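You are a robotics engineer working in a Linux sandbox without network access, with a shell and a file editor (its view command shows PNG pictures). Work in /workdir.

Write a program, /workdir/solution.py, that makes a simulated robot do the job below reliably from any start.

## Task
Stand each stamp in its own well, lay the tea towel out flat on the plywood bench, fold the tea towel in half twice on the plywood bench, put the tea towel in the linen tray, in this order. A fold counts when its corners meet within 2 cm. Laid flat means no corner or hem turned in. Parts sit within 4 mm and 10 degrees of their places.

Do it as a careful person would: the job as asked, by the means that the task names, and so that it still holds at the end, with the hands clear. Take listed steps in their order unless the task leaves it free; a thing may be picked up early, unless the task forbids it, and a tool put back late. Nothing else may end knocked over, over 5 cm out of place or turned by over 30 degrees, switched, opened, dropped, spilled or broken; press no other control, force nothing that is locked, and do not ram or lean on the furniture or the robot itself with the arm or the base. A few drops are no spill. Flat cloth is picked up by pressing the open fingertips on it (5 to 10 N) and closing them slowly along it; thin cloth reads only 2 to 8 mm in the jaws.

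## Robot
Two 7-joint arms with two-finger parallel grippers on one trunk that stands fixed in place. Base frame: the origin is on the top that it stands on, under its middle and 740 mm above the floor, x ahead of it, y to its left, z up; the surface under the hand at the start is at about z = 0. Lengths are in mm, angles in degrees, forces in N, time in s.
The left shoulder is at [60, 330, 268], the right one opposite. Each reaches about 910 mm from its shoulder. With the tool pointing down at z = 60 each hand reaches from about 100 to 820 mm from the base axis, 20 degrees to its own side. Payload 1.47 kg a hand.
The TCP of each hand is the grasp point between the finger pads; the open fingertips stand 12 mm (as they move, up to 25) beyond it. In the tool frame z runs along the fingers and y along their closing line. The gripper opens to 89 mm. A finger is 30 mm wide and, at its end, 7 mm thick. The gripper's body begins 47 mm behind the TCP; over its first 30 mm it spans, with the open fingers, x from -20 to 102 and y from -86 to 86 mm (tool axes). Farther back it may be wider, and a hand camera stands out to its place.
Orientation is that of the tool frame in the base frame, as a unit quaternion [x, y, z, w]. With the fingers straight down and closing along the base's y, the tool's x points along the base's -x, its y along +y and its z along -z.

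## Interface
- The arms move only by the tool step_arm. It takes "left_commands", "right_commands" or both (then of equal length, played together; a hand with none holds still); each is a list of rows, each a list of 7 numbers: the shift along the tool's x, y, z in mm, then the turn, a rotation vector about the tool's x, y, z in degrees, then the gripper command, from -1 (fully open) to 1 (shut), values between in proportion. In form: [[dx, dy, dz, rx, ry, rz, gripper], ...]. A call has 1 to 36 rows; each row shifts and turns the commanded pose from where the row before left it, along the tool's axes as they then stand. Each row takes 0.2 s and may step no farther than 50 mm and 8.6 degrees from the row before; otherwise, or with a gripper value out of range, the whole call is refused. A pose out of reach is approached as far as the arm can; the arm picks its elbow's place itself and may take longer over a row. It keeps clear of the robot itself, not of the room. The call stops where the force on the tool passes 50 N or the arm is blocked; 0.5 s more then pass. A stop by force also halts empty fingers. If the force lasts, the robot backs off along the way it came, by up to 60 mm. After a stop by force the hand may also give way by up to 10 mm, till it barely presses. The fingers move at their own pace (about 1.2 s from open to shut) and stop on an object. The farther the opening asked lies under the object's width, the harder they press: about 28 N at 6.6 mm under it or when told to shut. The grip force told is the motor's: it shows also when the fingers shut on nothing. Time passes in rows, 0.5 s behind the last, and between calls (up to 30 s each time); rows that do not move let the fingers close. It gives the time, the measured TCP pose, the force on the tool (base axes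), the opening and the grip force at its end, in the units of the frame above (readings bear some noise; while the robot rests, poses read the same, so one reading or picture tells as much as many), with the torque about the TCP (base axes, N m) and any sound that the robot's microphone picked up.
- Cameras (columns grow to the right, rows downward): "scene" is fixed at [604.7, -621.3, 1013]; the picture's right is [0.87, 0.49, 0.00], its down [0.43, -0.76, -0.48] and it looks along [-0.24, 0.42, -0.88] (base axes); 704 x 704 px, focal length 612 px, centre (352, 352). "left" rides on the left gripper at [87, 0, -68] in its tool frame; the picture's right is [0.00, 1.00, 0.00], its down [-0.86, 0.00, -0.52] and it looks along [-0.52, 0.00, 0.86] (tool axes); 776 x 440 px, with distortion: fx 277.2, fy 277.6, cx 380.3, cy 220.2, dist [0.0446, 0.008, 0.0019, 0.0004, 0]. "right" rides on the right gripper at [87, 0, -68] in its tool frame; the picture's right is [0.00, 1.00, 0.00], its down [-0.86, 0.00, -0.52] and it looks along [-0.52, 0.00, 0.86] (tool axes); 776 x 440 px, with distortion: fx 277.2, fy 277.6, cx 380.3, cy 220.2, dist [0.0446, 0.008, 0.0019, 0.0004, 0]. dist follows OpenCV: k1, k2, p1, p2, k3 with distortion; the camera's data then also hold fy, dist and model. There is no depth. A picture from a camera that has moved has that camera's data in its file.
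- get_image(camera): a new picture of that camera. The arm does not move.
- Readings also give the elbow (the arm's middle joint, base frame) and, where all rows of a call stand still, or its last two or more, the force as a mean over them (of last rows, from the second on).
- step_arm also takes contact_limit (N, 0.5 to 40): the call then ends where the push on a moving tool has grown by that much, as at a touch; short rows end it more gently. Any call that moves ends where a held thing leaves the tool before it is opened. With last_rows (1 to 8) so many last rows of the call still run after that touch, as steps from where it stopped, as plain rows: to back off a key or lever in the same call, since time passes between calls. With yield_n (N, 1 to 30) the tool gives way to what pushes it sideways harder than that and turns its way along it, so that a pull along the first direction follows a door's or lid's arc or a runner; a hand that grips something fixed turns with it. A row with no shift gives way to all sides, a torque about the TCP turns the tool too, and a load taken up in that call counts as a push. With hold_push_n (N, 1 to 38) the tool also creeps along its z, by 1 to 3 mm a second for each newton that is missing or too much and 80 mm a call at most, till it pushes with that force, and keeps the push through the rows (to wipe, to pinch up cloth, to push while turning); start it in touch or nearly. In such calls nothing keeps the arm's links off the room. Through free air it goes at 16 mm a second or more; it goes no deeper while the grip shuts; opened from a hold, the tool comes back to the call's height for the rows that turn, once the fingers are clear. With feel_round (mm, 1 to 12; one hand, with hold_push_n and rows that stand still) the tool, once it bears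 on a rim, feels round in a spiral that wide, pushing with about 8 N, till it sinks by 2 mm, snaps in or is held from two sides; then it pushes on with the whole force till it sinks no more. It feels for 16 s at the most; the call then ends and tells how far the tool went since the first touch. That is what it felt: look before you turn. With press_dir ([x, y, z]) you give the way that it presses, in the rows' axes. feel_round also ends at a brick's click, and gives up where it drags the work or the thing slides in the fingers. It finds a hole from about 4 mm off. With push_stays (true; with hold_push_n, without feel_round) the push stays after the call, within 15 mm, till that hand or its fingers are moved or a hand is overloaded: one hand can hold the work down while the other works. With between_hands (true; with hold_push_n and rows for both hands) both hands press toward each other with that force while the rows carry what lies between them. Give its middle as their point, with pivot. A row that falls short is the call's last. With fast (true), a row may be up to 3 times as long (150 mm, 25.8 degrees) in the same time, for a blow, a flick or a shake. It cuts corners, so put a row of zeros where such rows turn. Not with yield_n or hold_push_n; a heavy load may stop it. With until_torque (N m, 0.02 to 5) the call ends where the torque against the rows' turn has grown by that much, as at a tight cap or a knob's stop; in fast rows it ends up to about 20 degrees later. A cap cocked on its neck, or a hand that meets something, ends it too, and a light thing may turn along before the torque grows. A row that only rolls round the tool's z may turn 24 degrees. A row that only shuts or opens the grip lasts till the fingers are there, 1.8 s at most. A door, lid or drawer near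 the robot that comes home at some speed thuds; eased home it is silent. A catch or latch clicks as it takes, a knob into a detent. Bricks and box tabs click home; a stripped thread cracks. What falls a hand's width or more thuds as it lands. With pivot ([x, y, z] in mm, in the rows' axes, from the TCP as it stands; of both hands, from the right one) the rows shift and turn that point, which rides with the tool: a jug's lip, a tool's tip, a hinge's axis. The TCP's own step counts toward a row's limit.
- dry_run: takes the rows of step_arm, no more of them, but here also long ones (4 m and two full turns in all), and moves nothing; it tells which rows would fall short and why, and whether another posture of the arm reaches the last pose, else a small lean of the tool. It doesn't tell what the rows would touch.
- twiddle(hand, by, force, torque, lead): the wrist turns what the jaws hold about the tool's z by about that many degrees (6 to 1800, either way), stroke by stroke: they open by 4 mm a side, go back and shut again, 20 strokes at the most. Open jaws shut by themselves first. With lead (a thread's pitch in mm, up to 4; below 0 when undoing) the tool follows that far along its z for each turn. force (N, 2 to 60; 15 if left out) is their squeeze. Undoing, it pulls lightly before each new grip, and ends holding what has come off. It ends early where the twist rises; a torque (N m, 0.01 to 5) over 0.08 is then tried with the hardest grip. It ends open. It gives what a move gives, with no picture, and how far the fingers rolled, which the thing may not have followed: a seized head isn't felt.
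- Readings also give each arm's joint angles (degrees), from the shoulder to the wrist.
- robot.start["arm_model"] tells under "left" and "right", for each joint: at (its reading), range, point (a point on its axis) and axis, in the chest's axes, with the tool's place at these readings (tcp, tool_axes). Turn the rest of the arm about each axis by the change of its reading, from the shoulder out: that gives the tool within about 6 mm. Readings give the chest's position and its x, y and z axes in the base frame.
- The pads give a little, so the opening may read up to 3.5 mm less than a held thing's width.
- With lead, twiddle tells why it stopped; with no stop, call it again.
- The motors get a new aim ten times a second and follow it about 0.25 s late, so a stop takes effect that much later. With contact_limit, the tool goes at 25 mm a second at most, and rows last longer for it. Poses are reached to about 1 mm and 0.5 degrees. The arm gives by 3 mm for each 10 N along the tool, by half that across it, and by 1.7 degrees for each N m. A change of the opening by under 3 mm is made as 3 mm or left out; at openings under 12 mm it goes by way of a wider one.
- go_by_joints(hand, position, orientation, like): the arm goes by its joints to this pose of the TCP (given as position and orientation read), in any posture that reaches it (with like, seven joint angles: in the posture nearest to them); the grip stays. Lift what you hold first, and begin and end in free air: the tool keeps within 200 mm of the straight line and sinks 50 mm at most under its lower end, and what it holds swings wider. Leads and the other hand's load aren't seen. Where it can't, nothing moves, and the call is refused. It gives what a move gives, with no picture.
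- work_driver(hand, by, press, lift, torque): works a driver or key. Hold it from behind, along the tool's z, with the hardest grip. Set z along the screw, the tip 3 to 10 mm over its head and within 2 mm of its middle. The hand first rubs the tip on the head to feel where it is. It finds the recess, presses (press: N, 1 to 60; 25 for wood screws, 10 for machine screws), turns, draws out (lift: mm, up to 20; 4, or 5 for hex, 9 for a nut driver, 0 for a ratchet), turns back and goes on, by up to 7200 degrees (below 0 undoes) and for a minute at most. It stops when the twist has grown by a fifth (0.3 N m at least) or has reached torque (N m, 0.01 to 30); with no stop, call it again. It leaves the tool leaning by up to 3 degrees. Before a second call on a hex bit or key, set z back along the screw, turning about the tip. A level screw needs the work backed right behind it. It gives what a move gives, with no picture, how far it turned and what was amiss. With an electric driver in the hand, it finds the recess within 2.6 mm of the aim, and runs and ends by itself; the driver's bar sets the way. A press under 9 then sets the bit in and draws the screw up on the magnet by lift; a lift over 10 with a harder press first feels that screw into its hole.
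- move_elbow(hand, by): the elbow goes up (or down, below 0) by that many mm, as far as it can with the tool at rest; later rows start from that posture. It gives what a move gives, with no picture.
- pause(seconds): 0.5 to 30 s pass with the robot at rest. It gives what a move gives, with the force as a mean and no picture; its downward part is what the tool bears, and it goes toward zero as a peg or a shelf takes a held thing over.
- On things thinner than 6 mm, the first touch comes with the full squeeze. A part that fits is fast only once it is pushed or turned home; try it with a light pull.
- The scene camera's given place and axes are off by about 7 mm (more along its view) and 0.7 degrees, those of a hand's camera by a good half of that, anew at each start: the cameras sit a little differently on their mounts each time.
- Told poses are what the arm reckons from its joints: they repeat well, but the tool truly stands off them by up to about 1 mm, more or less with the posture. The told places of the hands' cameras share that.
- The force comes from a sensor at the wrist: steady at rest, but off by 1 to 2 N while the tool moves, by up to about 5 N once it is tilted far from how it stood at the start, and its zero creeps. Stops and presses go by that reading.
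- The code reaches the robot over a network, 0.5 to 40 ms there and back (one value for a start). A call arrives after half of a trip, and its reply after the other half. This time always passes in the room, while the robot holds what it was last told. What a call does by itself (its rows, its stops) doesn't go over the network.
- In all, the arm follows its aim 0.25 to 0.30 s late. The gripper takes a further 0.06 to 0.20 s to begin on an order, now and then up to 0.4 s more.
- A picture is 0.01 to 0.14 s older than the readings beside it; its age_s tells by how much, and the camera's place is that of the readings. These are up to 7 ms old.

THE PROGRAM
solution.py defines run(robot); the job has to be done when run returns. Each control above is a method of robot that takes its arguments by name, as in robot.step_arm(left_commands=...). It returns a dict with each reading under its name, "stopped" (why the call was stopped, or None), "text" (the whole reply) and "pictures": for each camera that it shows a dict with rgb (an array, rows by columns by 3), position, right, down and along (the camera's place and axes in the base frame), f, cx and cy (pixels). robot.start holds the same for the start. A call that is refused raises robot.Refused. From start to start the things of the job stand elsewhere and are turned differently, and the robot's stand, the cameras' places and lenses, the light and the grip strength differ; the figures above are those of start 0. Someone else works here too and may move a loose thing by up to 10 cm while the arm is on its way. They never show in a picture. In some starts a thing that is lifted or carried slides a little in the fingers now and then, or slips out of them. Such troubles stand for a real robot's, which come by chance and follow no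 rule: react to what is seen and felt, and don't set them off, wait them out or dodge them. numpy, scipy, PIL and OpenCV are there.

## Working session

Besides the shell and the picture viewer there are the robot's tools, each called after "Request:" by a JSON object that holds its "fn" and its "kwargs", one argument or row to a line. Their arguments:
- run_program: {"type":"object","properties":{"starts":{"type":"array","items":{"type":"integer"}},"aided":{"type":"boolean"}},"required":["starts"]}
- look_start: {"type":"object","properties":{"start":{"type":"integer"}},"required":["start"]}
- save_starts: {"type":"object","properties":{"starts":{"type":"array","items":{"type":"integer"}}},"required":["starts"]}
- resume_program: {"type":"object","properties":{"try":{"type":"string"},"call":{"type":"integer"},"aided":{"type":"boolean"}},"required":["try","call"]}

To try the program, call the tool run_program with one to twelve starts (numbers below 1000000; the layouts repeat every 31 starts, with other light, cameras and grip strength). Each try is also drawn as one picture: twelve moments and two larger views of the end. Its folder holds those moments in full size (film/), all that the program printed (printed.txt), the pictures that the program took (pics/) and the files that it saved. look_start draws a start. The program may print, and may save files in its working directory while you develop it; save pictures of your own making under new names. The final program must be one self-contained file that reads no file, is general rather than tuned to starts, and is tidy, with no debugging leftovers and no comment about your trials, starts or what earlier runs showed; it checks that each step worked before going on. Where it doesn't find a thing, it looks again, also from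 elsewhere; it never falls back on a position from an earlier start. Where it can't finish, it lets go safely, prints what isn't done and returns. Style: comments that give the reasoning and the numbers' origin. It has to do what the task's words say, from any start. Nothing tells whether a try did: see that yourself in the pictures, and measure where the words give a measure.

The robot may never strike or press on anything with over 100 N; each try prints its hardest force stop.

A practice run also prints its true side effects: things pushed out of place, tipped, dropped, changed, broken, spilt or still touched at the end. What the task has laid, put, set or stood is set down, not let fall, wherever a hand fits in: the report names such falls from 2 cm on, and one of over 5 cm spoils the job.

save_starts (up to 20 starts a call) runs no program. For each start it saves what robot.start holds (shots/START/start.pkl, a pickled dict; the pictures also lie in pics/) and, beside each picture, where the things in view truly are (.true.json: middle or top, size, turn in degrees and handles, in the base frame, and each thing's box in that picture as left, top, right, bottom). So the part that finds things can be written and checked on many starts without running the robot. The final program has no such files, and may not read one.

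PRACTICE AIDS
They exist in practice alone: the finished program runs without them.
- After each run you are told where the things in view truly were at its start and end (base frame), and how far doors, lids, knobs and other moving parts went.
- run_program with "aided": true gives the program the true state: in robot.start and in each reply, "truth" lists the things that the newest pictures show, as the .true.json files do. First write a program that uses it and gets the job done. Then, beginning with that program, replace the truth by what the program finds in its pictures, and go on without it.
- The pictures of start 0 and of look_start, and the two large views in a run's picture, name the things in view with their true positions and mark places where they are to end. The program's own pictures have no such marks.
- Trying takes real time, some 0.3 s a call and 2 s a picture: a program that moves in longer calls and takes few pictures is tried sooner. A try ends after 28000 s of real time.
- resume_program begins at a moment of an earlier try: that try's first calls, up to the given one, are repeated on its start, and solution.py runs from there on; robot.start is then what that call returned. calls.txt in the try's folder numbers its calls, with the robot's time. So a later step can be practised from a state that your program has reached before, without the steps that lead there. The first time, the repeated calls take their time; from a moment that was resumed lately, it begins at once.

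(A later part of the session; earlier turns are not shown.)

View /workdir/v/a.jpg

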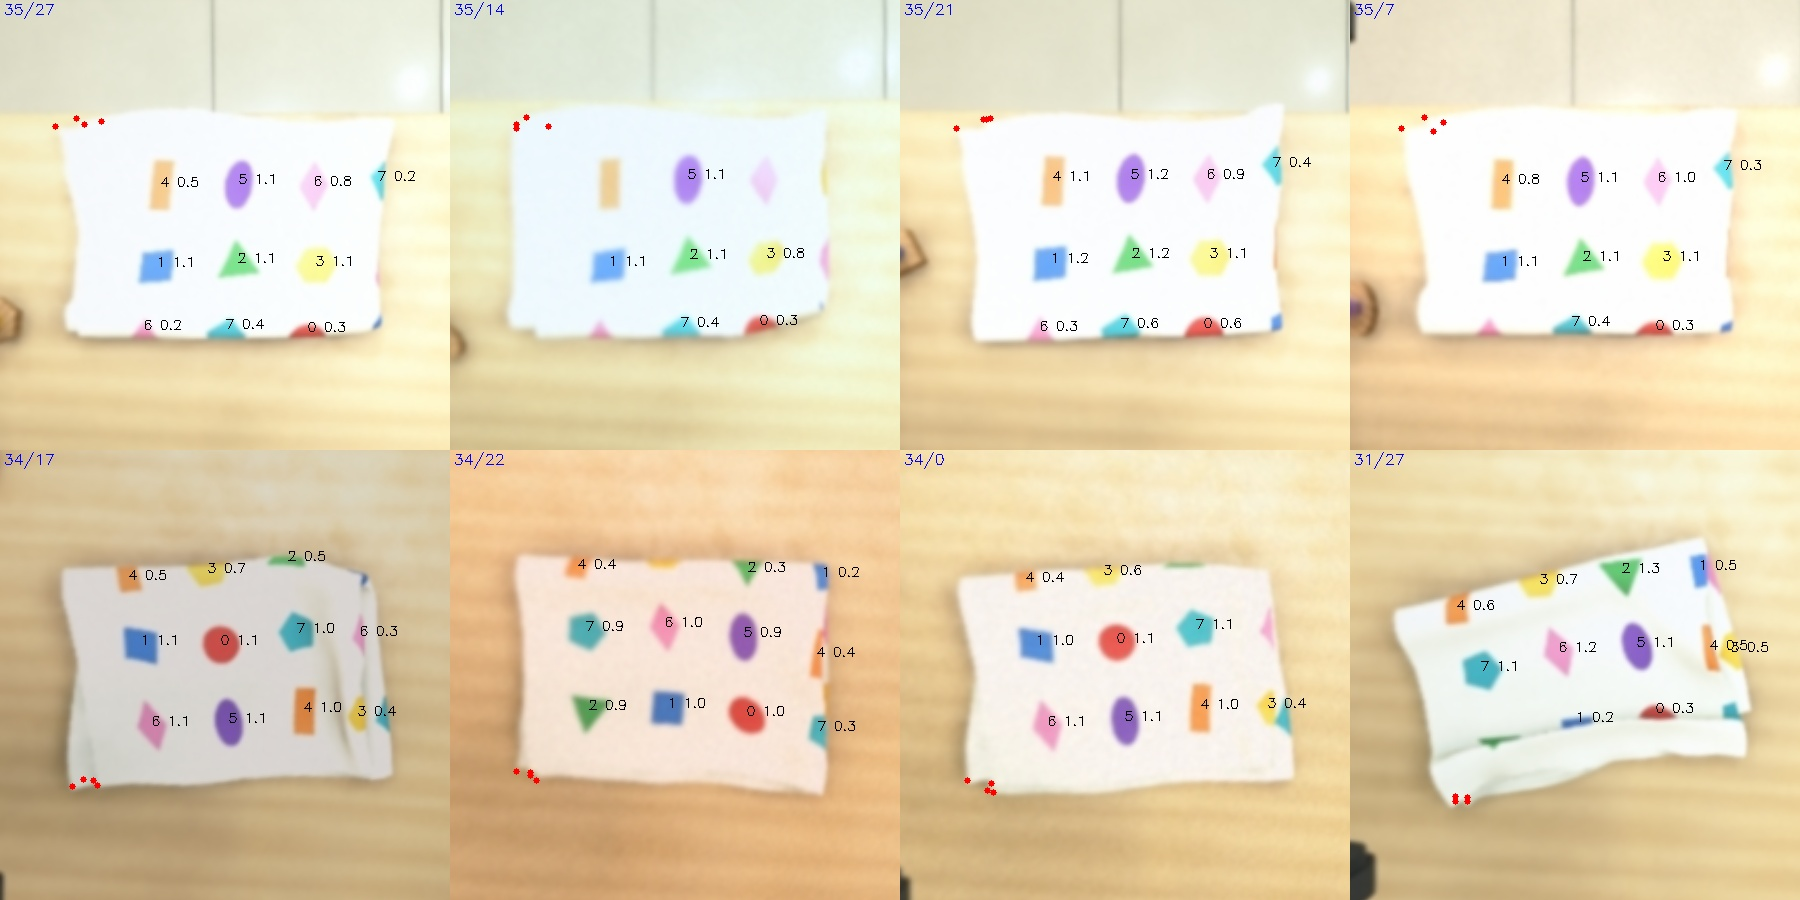

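```bash
cd /workdir && wc -l src/* && cat src/80_job.py
```

```text
     3 src/00_head.py
    52 src/05_debug.py
   107 src/10_geom.py
   166 src/20_view.py
   140 src/30_holder.py
   240 src/40_stamp.py
   213 src/50_arms.py
   389 src/60_stamps.py
   369 src/70_towel.py
   251 src/75_cloth.py
   484 src/80_job.py
    31 src/90_main.py
  2445 total


# ---------------------------------------------------------------- spreading and folding the towel

BOARD_ROOM, TRAY_ROOM = 195.0, 205.0  # what the turning towel and the leaning hands need beside the lane's middle
LEANING_REACH = 845.0                 # from the shoulder to the fingertips of a hand that leans in by 40 degrees
NEAREST_CROSSING = 222.0              # the least x of the left fingertips in front of the right shoulder
# How far corners stick out to be taken, by layers. Past 30 mm the lower of several curls down, out of the jaws' way.
OVERHANG = {1: 30.0, 2: 23.0, 4: 25.0}
BITE = {1: 20.0, 2: 23.0, 4: 28.0}    # how far the fingers reach in from the side; layers may differ by 10 mm
TWIST = 1.13                          # cloth twists round the fingertips, so they turn that much more than it is to
SQUARE = 6.0                          # the slant, in mm over the towel's length, that a fold takes up unnoticed
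# The hands' way down in a fold: how far short of the lying corners, then height, lean and roll. They roll with
# the cloth. In the first fold that ends lying; in the second the wrists end their travel with it upright.
FOLD_WAYS = {1: [(226, 204, 55, 80), (159, 165, 55, 80), (99, 105, 52, 88)],
             2: [(165, 145, 55, 90), (102, 110, 52, 96), (52, 60, 47, 102), (28, 32, 45, 104)]}
LAST_OF_FOLD = [(54, 60, 45, 35), (18, 24, 45, 8), (10, 15, 45, 0)]  # the lifted hem springs on by 10 mm as it lies down


class Undone(Trouble):
    """The towel doesn't lie folded as it should, and has to be spread anew."""


class Hopeless(Trouble):
    """All that could be tried has been tried."""


def first_miss(view, guess, lying, held, onward):
    """By how much the hands are too far on and too far left in the first fold, as seen half-way down."""
    shapes = whole_shapes(view, 2)
    fit = Fit(guess, lying[1][lying[1][:, 0] < -2.5 * PITCH], shapes)  # the lying part may have swung round
    over = overshoot(held, fit.points(lying[0]) if fit.count > 2 else guess.point(lying[0]), shapes)
    if over is None:
        return np.zeros(2)
    left, right = over @ onward
    say("   over", I([left, right]), fit.count)  #DBG
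    # The loop still holds 18 mm. A fold that runs askew swings the hem to one side: cloth that is
    # too long on the left asks for hands further left.
    return np.array([(left + right) / 2 + 19, (right - left + 6) / 3])


def second_miss(views, corners, held, axes):
    """The same in the second fold, where the hands are down and only the left corners are real ones."""
    over = overshoot(held, corners, whole_shapes(views[1], 6))
    slid = hem_slide(views, corners, axes[0])
    say("   over", over is not None and I(over @ axes.T), "slid", slid)  #DBG
    return np.zeros(2) if over is None else axes @ over[0] - [slid + X["aim2"], 0]


class TowelJob:
    """Both hands spread the towel, fold it twice and lay it in the tray. Each step takes the end that faces
    the bench's front edge, in a lane between the stamp board and the tray."""

    def __init__(self, cloth, boxes):
        self.arms, self.cloth, self.boxes = cloth.arms, cloth, boxes
        corners = np.vstack([middle + turned(rectangle(*size), yaw) for middle, yaw, size in boxes])
        self.board_side, self.board_end = corners[:, 1].min(), corners[:, 0].max()
        self.tray, self.tray_shift, self.front, self.lane = None, np.zeros(2), None, -50.0
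        self.pattern, self.tugs, self.squared = None, 0, False

    def at(self, back, span):
        """Two places astride the lane, that far back from the front edge."""
        return pair_at([(self.front or self.board_end) - back, self.lane], 90, span)

    # ---- looking

    def look_down(self, hand, point, yaw, height=480.0):
        """A picture from above a point; at 480 mm it takes in the whole towel."""
        self.cloth.park([one for one in SIDE if one != hand or self.arms.tip(hand)[2] < 250 or self.arms.wound(hand)])
        aim = pose([0, 0, height - 90], yaw, WIDE, 16)
        aim[:2] = point - 20 * heading(yaw) - (tool_axes(aim) @ CAMERA)[:2]
        self.arms.go({hand: [aim]})
        return self.arms.look(hand)

    def look(self, ahead=390.0, layers=1):
        """The towel, sought in the lane and then to either side of it."""
        seen, y = None, self.lane
        for step in (-150, 300, -150, 0):
            view = self.look_down(LEFT, np.array([ahead, np.clip(y, -230, 130)]), -270, 480 if layers == 1 else 430)
            tw("S" if layers == 1 else "F%d" % (layers // 2), mount=self.arms.mount[LEFT], top=0)  #DBG
            try:
                seen = Sighting(view, self.boxes, layers)
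            except Trouble:
                y += step
                continue
            self.front = self.front or seen.front_edge(self.board_end + 10)
            if seen.trace(self.front, self.boxes + [self.tray]).whole or abs(seen.box[0][1] - y) < 15:
                break
            y = seen.box[0][1]
        if seen is None:
            raise Undone("the tea towel wasn't found")
        return seen

    # ---- the tray

    def find_tray(self):
        place = np.array([400.0, -400.0]) if self.tray is None else self.tray[0]
        for shift in ([0, 0], [0, -120], [60, 100]):
            box, score = spot_tray(self.look_down(RIGHT, place + shift, -90), place + shift, 160)
            t = TRUTH.get("linen tray"); note("EXP tray", box[:2], round(score, 2), t and box[0] - (t.get("top") or t["centre"])[:2]); remember(tag="tray")  #DBG
            if score > 0.55:
                self.tray = box
                return
        raise Trouble("the linen tray wasn't found")

    def shift_tray(self, by):
        """Take the tray by its right wall, and slide it by that much."""
        middle, yaw, size = self.tray
        wall = middle + turned([0, 3 - size[1] / 2], yaw)
        hold = nearest(yaw, easy_yaw(RIGHT, wall), 180)
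        grip, end = (tip_pose(RIGHT, at_height(place, TRAY_FLOOR + 7), hold, 32, level=True) for place in (wall, wall + by))
        self.cloth.hover({RIGHT: grip})
        if self.arms.move({RIGHT: [grip]}, 5.0, contact_limit=4):
            raise Trouble("the fingers missed the tray's wall")
        self.arms.grip({RIGHT: 0.0})
        note("EXP wall", self.arms.width(RIGHT), by)  #DBG
        if self.arms.width(RIGHT) > 1:
            start = self.arms.tip(RIGHT)[:2]
            self.arms.move({RIGHT: [changed(end, opening=0.0)]}, 5.0, contact_limit=12)
            self.tray_shift += self.arms.tip(RIGHT)[:2] - start
        self.arms.grip({RIGHT: 32.0})
        self.arms.move({RIGHT: [changed(self.arms.pose(RIGHT), up=32)]}, 10.0)
        self.find_tray()

    def clear_lane(self):
        """Choose the lane. Where it is too narrow, the tray stands aside till it is needed."""
        self.find_tray()
        for _ in range(3):
            middle, yaw, size = self.tray
            least = (middle + turned(rectangle(*size), yaw))[:, 1].max() + TRAY_ROOM
            self.lane = min(max(least, -50), self.board_side - BOARD_ROOM)
            if least < self.lane + 8:
                return
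            self.shift_tray([0, self.lane - least - 3])
        raise Trouble("there is no room to spread the tea towel")

    def place_tray(self, shift, slack):
        """Bring the tray to that far from its own place."""
        for _ in range(3):
            if np.linalg.norm(shift - self.tray_shift) > slack:
                self.shift_tray(shift - self.tray_shift)

    # ---- taking an end

    def take_end(self, seen, corners, layers):
        """Slide an end out over the front edge, and take it by its corners. Returns the motion of the towel."""
        width, outward = np.linalg.norm(corners[0] - corners[1]), turned(unit(corners[0] - corners[1]), -90)
        motion = sheet_through(corners, self.at(-OVERHANG[layers], width), 1)
        if layers == 1:  # a single layer can only be pulled, by both corners
            points = dict(zip(SIDE, pair_at(corners.mean(0) - 50 * outward, bearing(outward) + 90, width - 90)))
            turn, yaw, opening = motion.yaw, -180 - motion.yaw, 50.0
        else:
            points = {RIGHT: corners.mean(0) - 0.33 * seen.box[2][0] * outward}
            turn, yaw, opening = TWIST * motion.yaw, -90 - motion.yaw, 80.0
        middle = np.mean(list(points.values()), 0)
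        marks = seen.shapes[(seen.shapes[:, 3] > 0.6) & ((corners[0] - seen.shapes[:, :2]) @ outward < 310)]
        self.cloth.slide(points, yaw, opening, layers, [[*motion.point(middle) - middle, turn, 0]], marks)
        self.cloth.reach_out(motion.point(corners))
        marks = marks[motion.point(marks[:, :2])[:, 0] < self.front - 20]
        fit = Fit(motion, marks, whole_shapes(self.arms.look(LEFT), layers))
        tw("out", mount=self.arms.mount[LEFT], marks=marks, motion=(motion.middle, motion.yaw))  #DBG
        if fit.count < 3:
            raise Trouble("the tea towel didn't slide to the edge")
        ends = fit.points(corners)
        note("EXP out", fit.count, len(marks), I(ends - motion.point(corners)), "true", I(near_true(self, ends) - ends))  #DBG
        if np.abs(ends - motion.point(corners))[:, 0].max() > (12 if layers == 1 else 7):
            raise Trouble("the tea towel didn't slide to the edge")
        self.cloth.take_corners(self.front, ends[:, 1], BITE[layers])
        return fit.sheet

    def hang(self):
        """Lift the held hem till the towel hangs free in front of the bench. Returns the stations that draw it
        back on over the edge, which strips out a lower hem that would curl under, and the hands' span."""
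        span, top = self.cloth.span() - 4, TOWEL[0] + 6
        self.cloth.carry([(self.cloth.tips(), 20, 55)] + [(self.at(back, span), z * top, *rest) for back, z, *rest in (
            (0, 0.2, 55, 40, -5), (30, 0.5, 60, 80, -10), (20, 0.77, 60, 80, -20), (0, 1, 60, 80, -30),
            (-28, 1, 60, 80, -35))], 30.0)
        snap(self.arms, "hang", "scene"); c = own4(); d = lambda i, j: np.linalg.norm(c[i] - c[j]); say("EXP hang slant %.1f" % ((d(0, 2) - d(1, 3)) * 0.87))  #DBG
        return [(self.at(back, span), z * top, *rest) for back, z, *rest in (
            (-28, 1, 60, 80, -35), (-28, 0.8, 60, 80, -30), (70, 0.72, 60, 80, -10), (180, 0.574, 55, 80, 5))], span

    # ---- spreading

    def turn_by_corners(self):
        """Lay the towel on its other face. It is let go on the slope, still taut, so the hem falls outward."""
        stations, span = self.hang()
        back = min(372, self.front - 185)
        self.cloth.carry(stations + [(self.at(back - 100, span), 165, 50, 100, 22), (self.at(back, span), 80, 48, 130, 32)], 20.0)
        snap(self.arms, "low", "scene")  #DBG
        self.arms.step({hand: [changed(self.arms.pose(hand), opening=30)] * 4 for hand in SIDE})
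        self.cloth.by_corners = False
        self.arms.go({hand: [changed(self.arms.pose(hand), back=45), changed(self.arms.pose(hand), back=45, up=70) + [25, 0, 0, 0, 0, 0, 0],
                             changed(corner_pose(hand, place, 200, 30, 40), opening=50)]
                      for hand, place in zip(SIDE, self.at(200, span + 60))}, 20.0)

    def turn_by_ridges(self, length, inward):
        """Lift two ridges till `length` mm of towel hang free, and draw it back on over the front edge.
        A hand that holds it further inward stays lower, and then further ahead, so that it comes to lie square."""
        tips, bar, span = self.cloth.tips(), self.cloth.bar, self.cloth.span()
        start, turn, top = tips.mean(0), nearest(90 - bar, 0), length + 10
        way, lower = self.at(40, 0)[0] - start, (tips - start) @ inward
        self.cloth.lead([(pair_at(start + way * gone, bar + turn * turning, span), z - lower * gone) for gone, turning, z in (
            (0, 0, 40), (0.1, 0.3, top * 0.35), (0.3, 0.65, top * 0.7), (0.6, 0.9, top * 0.92), (1, 1, top))], 30.0)
        self.cloth.lead([(self.at(40, 268), top - lower)], 5.0, contact_limit=3)  # draws out the pleats between the hands
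        span, end = self.cloth.span() - 6, min(length + 22, self.front - 170)
        self.cloth.lead([(self.at(back, span) + np.outer(lower, [lying, 0]), z - lower * (1 - lying)) for back, z, lying in (
            (-30, top, 0), (-30, top - 5, 0), (-30, top - 75, 0), (80, top - 130, 0.3), (end - 130, 70, 0.7),
            (end - 40, 16, 1), (end, 6, 1))])
        self.cloth.drop_ridges()

    def open_column(self, seen):
        """Two places to pinch, at the ends of a column near a short hem that lies open to view, and the length
        and direction of the towel beyond them; or None. The second column is the better one: it leaves cloth on
        both sides of the fingers."""
        shown, options = seen.shares.reshape(7, 5) > 0.5, []
        for column, beside in ((0, 1), (6, 5), (1, 2), (5, 4)):
            ends, nexts = (seen.places[[5 * one, 5 * one + 4]] for one in (column, beside))
            if (shown[[column, beside]][:, [0, 4]].all() and np.linalg.norm(ends[0] - ends[1]) > 175
                    and ends[:, 1].max() < self.board_side - 15 and ends[:, 0].max() < self.front - 20):
                score = shown[[column, beside]].sum() + ends[:, 0].mean() / 100 + 4 * (column in (1, 5))
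                options.append((score, ends, nexts, abs(SPOTS[5 * column, 0])))
        if not options:
            return None
        _, ends, nexts, from_middle = max(options, key=lambda option: option[0])
        along, inward = unit(ends[0] - ends[1]), square_to(ends[0] - ends[1], (nexts - ends).sum(0))
        # What is missing of the margin is tucked under, less 17 mm for the bend. If that part ended on the
        # ridge's crest, its corner would be creased for good; so it has to end in the flank, or well beyond.
        tucked = TOWEL[0] / 2 - from_middle - 17 - 2 * np.array([seen.reach(end, -inward) for end in ends])
        shifts = np.where(tucked < 13, np.maximum(tucked + 26, 8), np.clip(tucked - 40, 0, 8))
        c = own4()[:, :2]; say("EXP tucked", I(tucked), I(shifts), "true", I([(c[np.linalg.norm(c - e - 30 * inward, axis=1).argmin()] - e) @ inward for e in ends]))  #DBG
        return ends + np.outer(shifts, inward) + np.outer([8, -8], along), TOWEL[0] / 2 + from_middle - shifts.mean() + 4, inward

    def tug(self, seen):
        """Open the pleats that cover one end of the best column, by drawing the corner opposite it further away."""
        places, shown = seen.places.reshape(7, 5, 2), seen.shares.reshape(7, 5) > 0.5
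        smooth = shown[:, 1:] & shown[:, :-1] & (np.abs(np.linalg.norm(np.diff(places, axis=1), axis=-1) - PITCH) < 8)
        column = np.argmax(smooth.sum(1) + [0, 0.9, 0, -1, 0, 0.9, 0] - 9 * (shown.sum(1) < 2))
< truncated lines 252-263 >
...("EXP tug", I(place - own4()[2, :2]), I(pull), column, smooth.sum(1), first, last)  #DBG
        self.tugs += 1
        end = np.clip(place + pull, [150, self.lane - 170], [self.front - 40, self.board_side - 25])
        hand = LEFT if place[1] > -150 else RIGHT
        yaw = nearest(bearing(pull) + 90, easy_yaw(hand, place), 180)
        self.cloth.take_ridges({hand: place}, {hand: yaw})
        self.arms.go({hand: [tip_pose(hand, at_height(place + (end - place) * gone, z), yaw, 0)
                             for gone, z in ((0, 30), (0.3, 80), (0.8, 70), (1, 14))]}, 20.0)
        self.cloth.drop_ridges()

    def draw_back(self, seen, fit):
        """Pull a smooth towel that sticks out over the front edge back onto the bench, by its near part."""
        places = fit.places[(fit.places[:, 0] > 225) & (fit.places[:, 0] < max(fit.places[:, 0].min() + 85, 300))]
        if len(places) < 2 or np.ptp(places[:, 1]) < 200:
            return False
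        by = np.clip(fit.points(rectangle(*TOWEL))[:, 0].max() - self.front + 22, 18, 80)
        note("EXP draw back", round(by))  #DBG
        self.cloth.slide({LEFT: places[places[:, 1].argmax()], RIGHT: places[places[:, 1].argmin()]},
                         -180, 50.0, 1, [[-by, 0, 0, 0]], seen.shapes)
        return True

    def square_up(self, seen, far, near):
        """Woven cloth keeps a slant that it was once pulled into, and then no fold brings its corners together.
        Drawing out the shorter diagonal takes the slant away. Returns a new sighting, and the far corners."""
        short = None
        for _ in range(2):
            diagonals = np.array([(far[0], near[1]), (near[0], far[1])])
            lengths = np.linalg.norm(diagonals[:, 0] - diagonals[:, 1], axis=1)
            short = lengths.argmin() if short is None else short
            slant = (lengths[1 - short] - lengths[short]) * np.linalg.norm(TOWEL) / (2 * TOWEL[1])
            c = own4(); d = lambda i, j: np.linalg.norm(c[i] - c[j]); say("EXP slant %.1f true %.1f" % (slant, (d(0, 2) - d(1, 3)) * 0.87), I([d(0, 1), d(2, 3), d(0, 3), d(1, 2)]), I(near_true(self, np.vstack([far, near])) - np.vstack([far, near])), self.arms.now["time"])  #DBG
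            if slant < SQUARE or self.squared:
                break
            ends = diagonals[short]
            way = unit(ends[0] - ends[1])
            # The pads stand just inside the corners, or as far in as the hand needs to keep clear of the robot.
            points = {hand: end - SIDE[hand] * way * max(40, (165 - end[0]) / abs(way[0])) for hand, end in zip(SIDE, ends)}
            # The wrists give by 7 mm. Part of the rest only makes wrinkles, which come out again.
            self.cloth.slide(points, None, 20.0, 1, [[0, 0, 0, 9 + 0.8 * min(slant, 28)]], seen.shapes, 7)
            seen = self.look()
            far, near = self.pattern.measure(seen)
        self.squared = True
        return seen, far

    def spread(self):
        """Work on the towel till it lies flat. Returns the sighting that shows it so, and its far and near corners."""
        self.clear_lane()
        for _ in range(16):
            seen = self.look()
            fit = search(PRINT, seen.shapes)
            t = TRUTH.get("tea towel"); say("flat?", round(seen.flatness(), 1), fit and fit.count, seen.overhangs, t and t["lies_open"], I(arcs(self)[:, 0]), self.arms.now["time"])  #DBG
            if seen.overhangs and fit and fit.count > 14 and self.draw_back(seen, fit):
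                continue
            column = max((0, 6), key=lambda c: np.mean([*seen.places[seen.known & (abs(CELLS[:, 0] - c) < 2), 0], 0]))
            far = seen.hem(column)
            if far is not None and np.subtract(*far)[1] > 200 and np.linalg.norm(np.subtract(*far)) > TOWEL[1] - 25:
                if seen.flatness() <= FLAT:
                    order(self, far, seen.hem(6 - column))  #DBG
                    return seen, far, seen.hem(6 - column)
                self.take_end(seen, far, 1)
                self.turn_by_corners()
            elif column_ends := self.open_column(seen):
                self.cloth.take_ridges(*share_out(column_ends[0], self.at(380, 0)[0]))
                self.turn_by_ridges(*column_ends[1:])
            elif self.tugs < 10:
                self.tug(seen)
            else:
                break
        raise Hopeless("the tea towel couldn't be laid flat")

    # ---- folding

    def form_fold(self, layers, guess, lying, held):
        """Bring the held end down over the lying one: ahead in the first fold, back in the second. Each end is
        given as its two corners and the marks next to it; `guess` is about where the lying one is.
        Returns the places for the hands over the lying corners, and the direction they came in.

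        The hands come down a roof's slope, so that the part in the air hangs straight and pulls at nothing.
        Where the corners land is settled early, when the fold forms; the hands can change little at the end.
        So the print is checked on the way down, and if the fold isn't right, they go up and form it anew."""
        span, shift = self.cloth.span(), np.array(X["shift%d" % layers], float)
        for again in range(5)[::-1]:
            above = self.arms.look(LEFT)
            fit = Fit(guess, lying[1], whole_shapes(above, layers))
            tw("apex", mount=self.arms.mount[LEFT])  #DBG
            if fit.count < 3:
                raise Undone("the tea towel shifted while it was folded")
            guess, corners = fit.sheet, fit.points(lying[0])
            across = unit(corners[0] - corners[1])
            axes = np.array([turned(across, -90 if layers == 1 else 90), across])
            ends = pair_at(corners.mean(0) + shift @ axes, bearing(across), span)
            say("EXP apex", fit.count, I(corners - [self.front, self.lane]), "true", I(near_true(self, corners, 1) - corners) if layers == 1 else I(own4()[own4()[:, 2] < 40, :2] - corners[0]))  #DBG
            way = [(ends - short * axes[0], *rest) for short, *rest in FOLD_WAYS[layers]]
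            self.cloth.carry(way, 14.0)
            view = self.arms.look(LEFT)
            tw("check", mount=self.arms.mount[LEFT], lying=lying, held=held, corners=corners, axes=axes)  #DBG
            if layers == 1:
                miss = first_miss(view, guess, lying, held, axes[0])
            else:
                miss = second_miss([above, view], corners, held, axes)
            say("EXP lay", I(shift), "miss", I(miss), self.arms.now["time"])  #DBG
            if np.abs(miss).max() < 5 or not again:
                return ends - shift[0] * axes[0], axes[0]
            self.cloth.carry(way[::-1], 14.0)
            shift -= 0.8 * np.clip(miss, -15, 15)

    def fold_once(self):
        """The towel is hung up by its far hem and drawn back on till half of it lies; then that hem goes ahead."""
        seen, far, near = self.spread()
        pattern = self.pattern = Pattern(seen, far, near)
        self.take_end(*self.square_up(seen, far, near), 1)
        stations, span = self.hang()
        turn = (self.at(340, span), 170, 50, 80, 25)
        self.cloth.carry(stations + [turn], 20.0)
        self.cloth.carry([turn, (self.at(275, span), 196, 55, 80, 8), (self.at(236, span), *FOLD_WAYS[1][0][1:])], 15.0)
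        ends, onward = self.form_fold(1, sheet_through(pattern.near, self.at(20, span), -1),
                                      (pattern.near, pattern.part((-3, -2), (-2, 2))), (pattern.far, pattern.part((1, 1), (-2, 2))))
        self.cloth.carry([(self.cloth.tips(), *FOLD_WAYS[1][-1][1:])]
                         + [(ends - short * onward, *rest) for short, *rest in LAST_OF_FOLD], 12.0)
        snap(self.arms, "laid", "scene"); note("EXP laid", gaps())  #DBG
        self.cloth.drop_corners(22)
        snap(self.arms, "folded", "scene"); report(self, "F1", onward, turned(onward, 90))  #DBG

    def upper_marks(self, layers):
        """The marks that lie on top after one fold, or after two."""
        return self.pattern.part((1, 3), (-2, 2)) if layers == 2 else self.pattern.part((-3, -1), (-2, -1))

    def set_square(self, layers):
        """Turn the folded towel, clear of the front edge, till the end to be taken faces that edge.
        Returns a sighting of it there, and the fit of its upper layer."""
        middle, yaw, back = (TOWEL * [0.25, 0], 90, 205) if layers == 2 else (TOWEL / -4, 180, 150)
        place, marks = self.at(back, 0)[0], self.upper_marks(layers)
        for _ in range(4):
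            seen = self.look(place[0], layers)
            fit = search(marks, seen.shapes, (1,))
            if fit is None or fit.count < 0.6 * len(marks):
                raise Undone("the tea towel doesn't lie folded")
            point, turn = fit.sheet.point(middle), nearest(yaw - fit.sheet.yaw, 0)
            if abs(turn) < 15 and not seen.overhangs and np.abs(point - place).max() < 30:
                return seen, fit
            # The two fingertips stand along the longer side, or the cloth wrinkles round them.
            self.cloth.slide({RIGHT: point}, nearest(-90 - turn, easy_yaw(RIGHT, place) - turn / 2, 180), 80.0, layers,
                             [[*place - point, 0, 0]] + [[0, 0, TWIST * turn / 2, 0]] * 2, seen.shapes)
        raise Trouble("the tea towel couldn't be turned")

    def fold_again(self):
        """After a quarter turn the first fold lies to the right, and the far end goes back onto the near one."""
        seen, fit = self.set_square(2)
        pattern = self.pattern
        pattern.measure_fold(seen, fit)
        say("EXP F1seen", I(seen.box[2]), "fold", I(pattern.fold), "true-est", I(pair_error(fit.points([pattern.folded_end(side, 1)[0] for side in (0, 1)]))), I(own4()[X["order"][1]] - own4()[X["order"][0]]), I(own4()[X["order"][2]] - own4()[X["order"][3]]))  #DBG
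        guess = self.take_end(seen, fit.points(pattern.folded_end(1, 1)), 2)
        span = self.cloth.span() - 3
        self.cloth.carry([(self.cloth.tips(), 20, 55), (self.at(-10, span), 60, 55, 30), (self.at(25, span), 105, 55, 65),
                          (self.at(88, span), *FOLD_WAYS[2][0][1:])], 15.0)
        ends, onward = self.form_fold(2, guess, (pattern.folded_end(0, 1), pattern.part((1, 3), (1, 2))),
                       (pattern.folded_end(1, -1), pattern.part((-3, -1), (-1, -1))))
        self.cloth.drop_corners(70, upright=True)
        snap(self.arms, "folded", "scene"); report(self, "F2", onward, turned(onward, -90))  #DBG

    # ---- into the tray

    def put_in_tray(self):
        """The packet hangs from its open end, so its layers can't slip apart. Its lower end is set
        into the near end of the tray, and the rest is laid along it."""
        seen, fit = self.set_square(4)
        corner = self.pattern.folded_end(1, -1)[0]
        corners = fit.points([corner, corner * [1, 0]])
        say("EXP F2seen", I(seen.box[2]), gaps(), "true-est", I(own4()[:, :2] - corners[0]), fit.count)  #DBG
        length = TOWEL[0] / 2 - 9
        top, end = length + TRAY_RIM + 18, length - 115
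        self.find_tray()
        # The left hand has to reach the tray's far end, and to keep clear of the right arm at its near end.
        near, far = (self.tray[0] - self.tray_shift + turned([ahead, 56], self.tray[1]) for ahead in (-118, end))
        ahead = max(NEAREST_CROSSING - near[0], 0)
        x, y = far + [ahead, 0] - SHOULDER[LEFT]
        self.place_tray([ahead, max(-y - np.sqrt(LEANING_REACH ** 2 - x ** 2), 0)], 8)
        self.take_end(seen, corners, 4)
        tips, span = self.cloth.tips(), self.cloth.span() - 2

        def over(ahead, z, lean, roll, tilt=None):
            middle, yaw, _ = self.tray
            tilt = 25 * ramp(middle[0] + ahead, 330, 200) if tilt is None else tilt  # room for the elbows
            return pair_at(middle + turned([ahead, 8], yaw), yaw + 90, span), z, lean, roll, tilt, yaw

        above = over(-118, top, 50, 60)
        self.cloth.carry([(tips, 20, 55), (tips - [25, 0], 70, 55, 24), (tips - [85, 0], 150, 55, 48),
                          (tips - [130, 0], top, 55, 60), above], 22.0)
        box, score = spot_tray(self.arms.look(LEFT), self.tray[0], 130)  # it may have been moved meanwhile
        tw("overtray", mount=self.arms.mount[LEFT], tray=self.tray); note("EXP overtray", box[0] - self.tray[0], round(score, 2))  #DBG
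        if score > 0.6 and np.linalg.norm(box[0] - self.tray[0]) > 12:
            self.tray = box
            self.cloth.carry([above, over(-118, top, 50, 60)], 15.0)
        stretch = -20 * ramp(np.linalg.norm(over(end, 0, 0, 0)[0][0] - SHOULDER[LEFT]), 740, LEANING_REACH)
        self.cloth.carry([over(-112, length + 12, 50, 60), over(-85, length - 12, 50, 60), over(end - 130, length * 0.66, 50, 60),
                          over(end - 60, 70, 45, 30, stretch * 0.7), over(end - 12, 32, 40, 0, stretch)], 14.0)
        self.cloth.carry([over(end, 15, 40, 0, stretch)], 5.0, contact_limit=4)
        snap(self.arms, "laid", "scene"); note("EXP laid", gaps())  #DBG
        self.cloth.drop_corners(26)

    def check_tray(self):
        """The packet's print has to lie smooth, and so that the packet is within the tray's walls."""
        view = self.look_down(RIGHT, self.tray[0], -90, 400)
        tw("T", top=0, tray=self.tray); report(self, "T", heading(self.tray[1]), heading(self.tray[1] + 90))  #DBG
        self.tray = spot_tray(view, self.tray[0], 130)[0]
        fit = search(self.upper_marks(4), whole_shapes(view, 4 + TRAY_FLOOR / LAYER), (1,))
        say("EXP in tray", fit and fit.count, fit and box_distance(fit.sheet.point(rectangle(*TOWEL / 2) - TOWEL / 4), self.tray))  #DBG
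        if fit is None or box_distance(fit.sheet.point(rectangle(*TOWEL / 2) - TOWEL / 4), self.tray).max() > 0:
            raise Hopeless("the tea towel doesn't lie well in the tray")

    def run(self):
        """Returns what isn't done, or None. The tray goes back to its place either way."""
        steps, done, fault = [self.fold_once, self.fold_again, self.put_in_tray, self.check_tray], 0, None
        for _ in range(7):
            try:
                while done < len(steps):
                    steps[done]()
                    done += 1
                fault = None
                break
            except Trouble as trouble:
                say("TROUBLE", done, str(trouble)[:120], self.arms.now["time"]); snap(self.arms, "trouble", "scene")  #DBG
                fault = str(trouble)
                done *= not isinstance(trouble, Undone)
                self.cloth.give_up_hold(self.at(290, 0)[0])
                if isinstance(trouble, Hopeless):
                    break
        for _ in range(3):
            try:
                if np.linalg.norm(self.tray_shift) > 25:
                    self.find_tray()
                    self.place_tray([0, 0], 25)
                return fault
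            except Trouble:
                self.cloth.give_up_hold(None)
        return fault or "the tray isn't back in its place"
```

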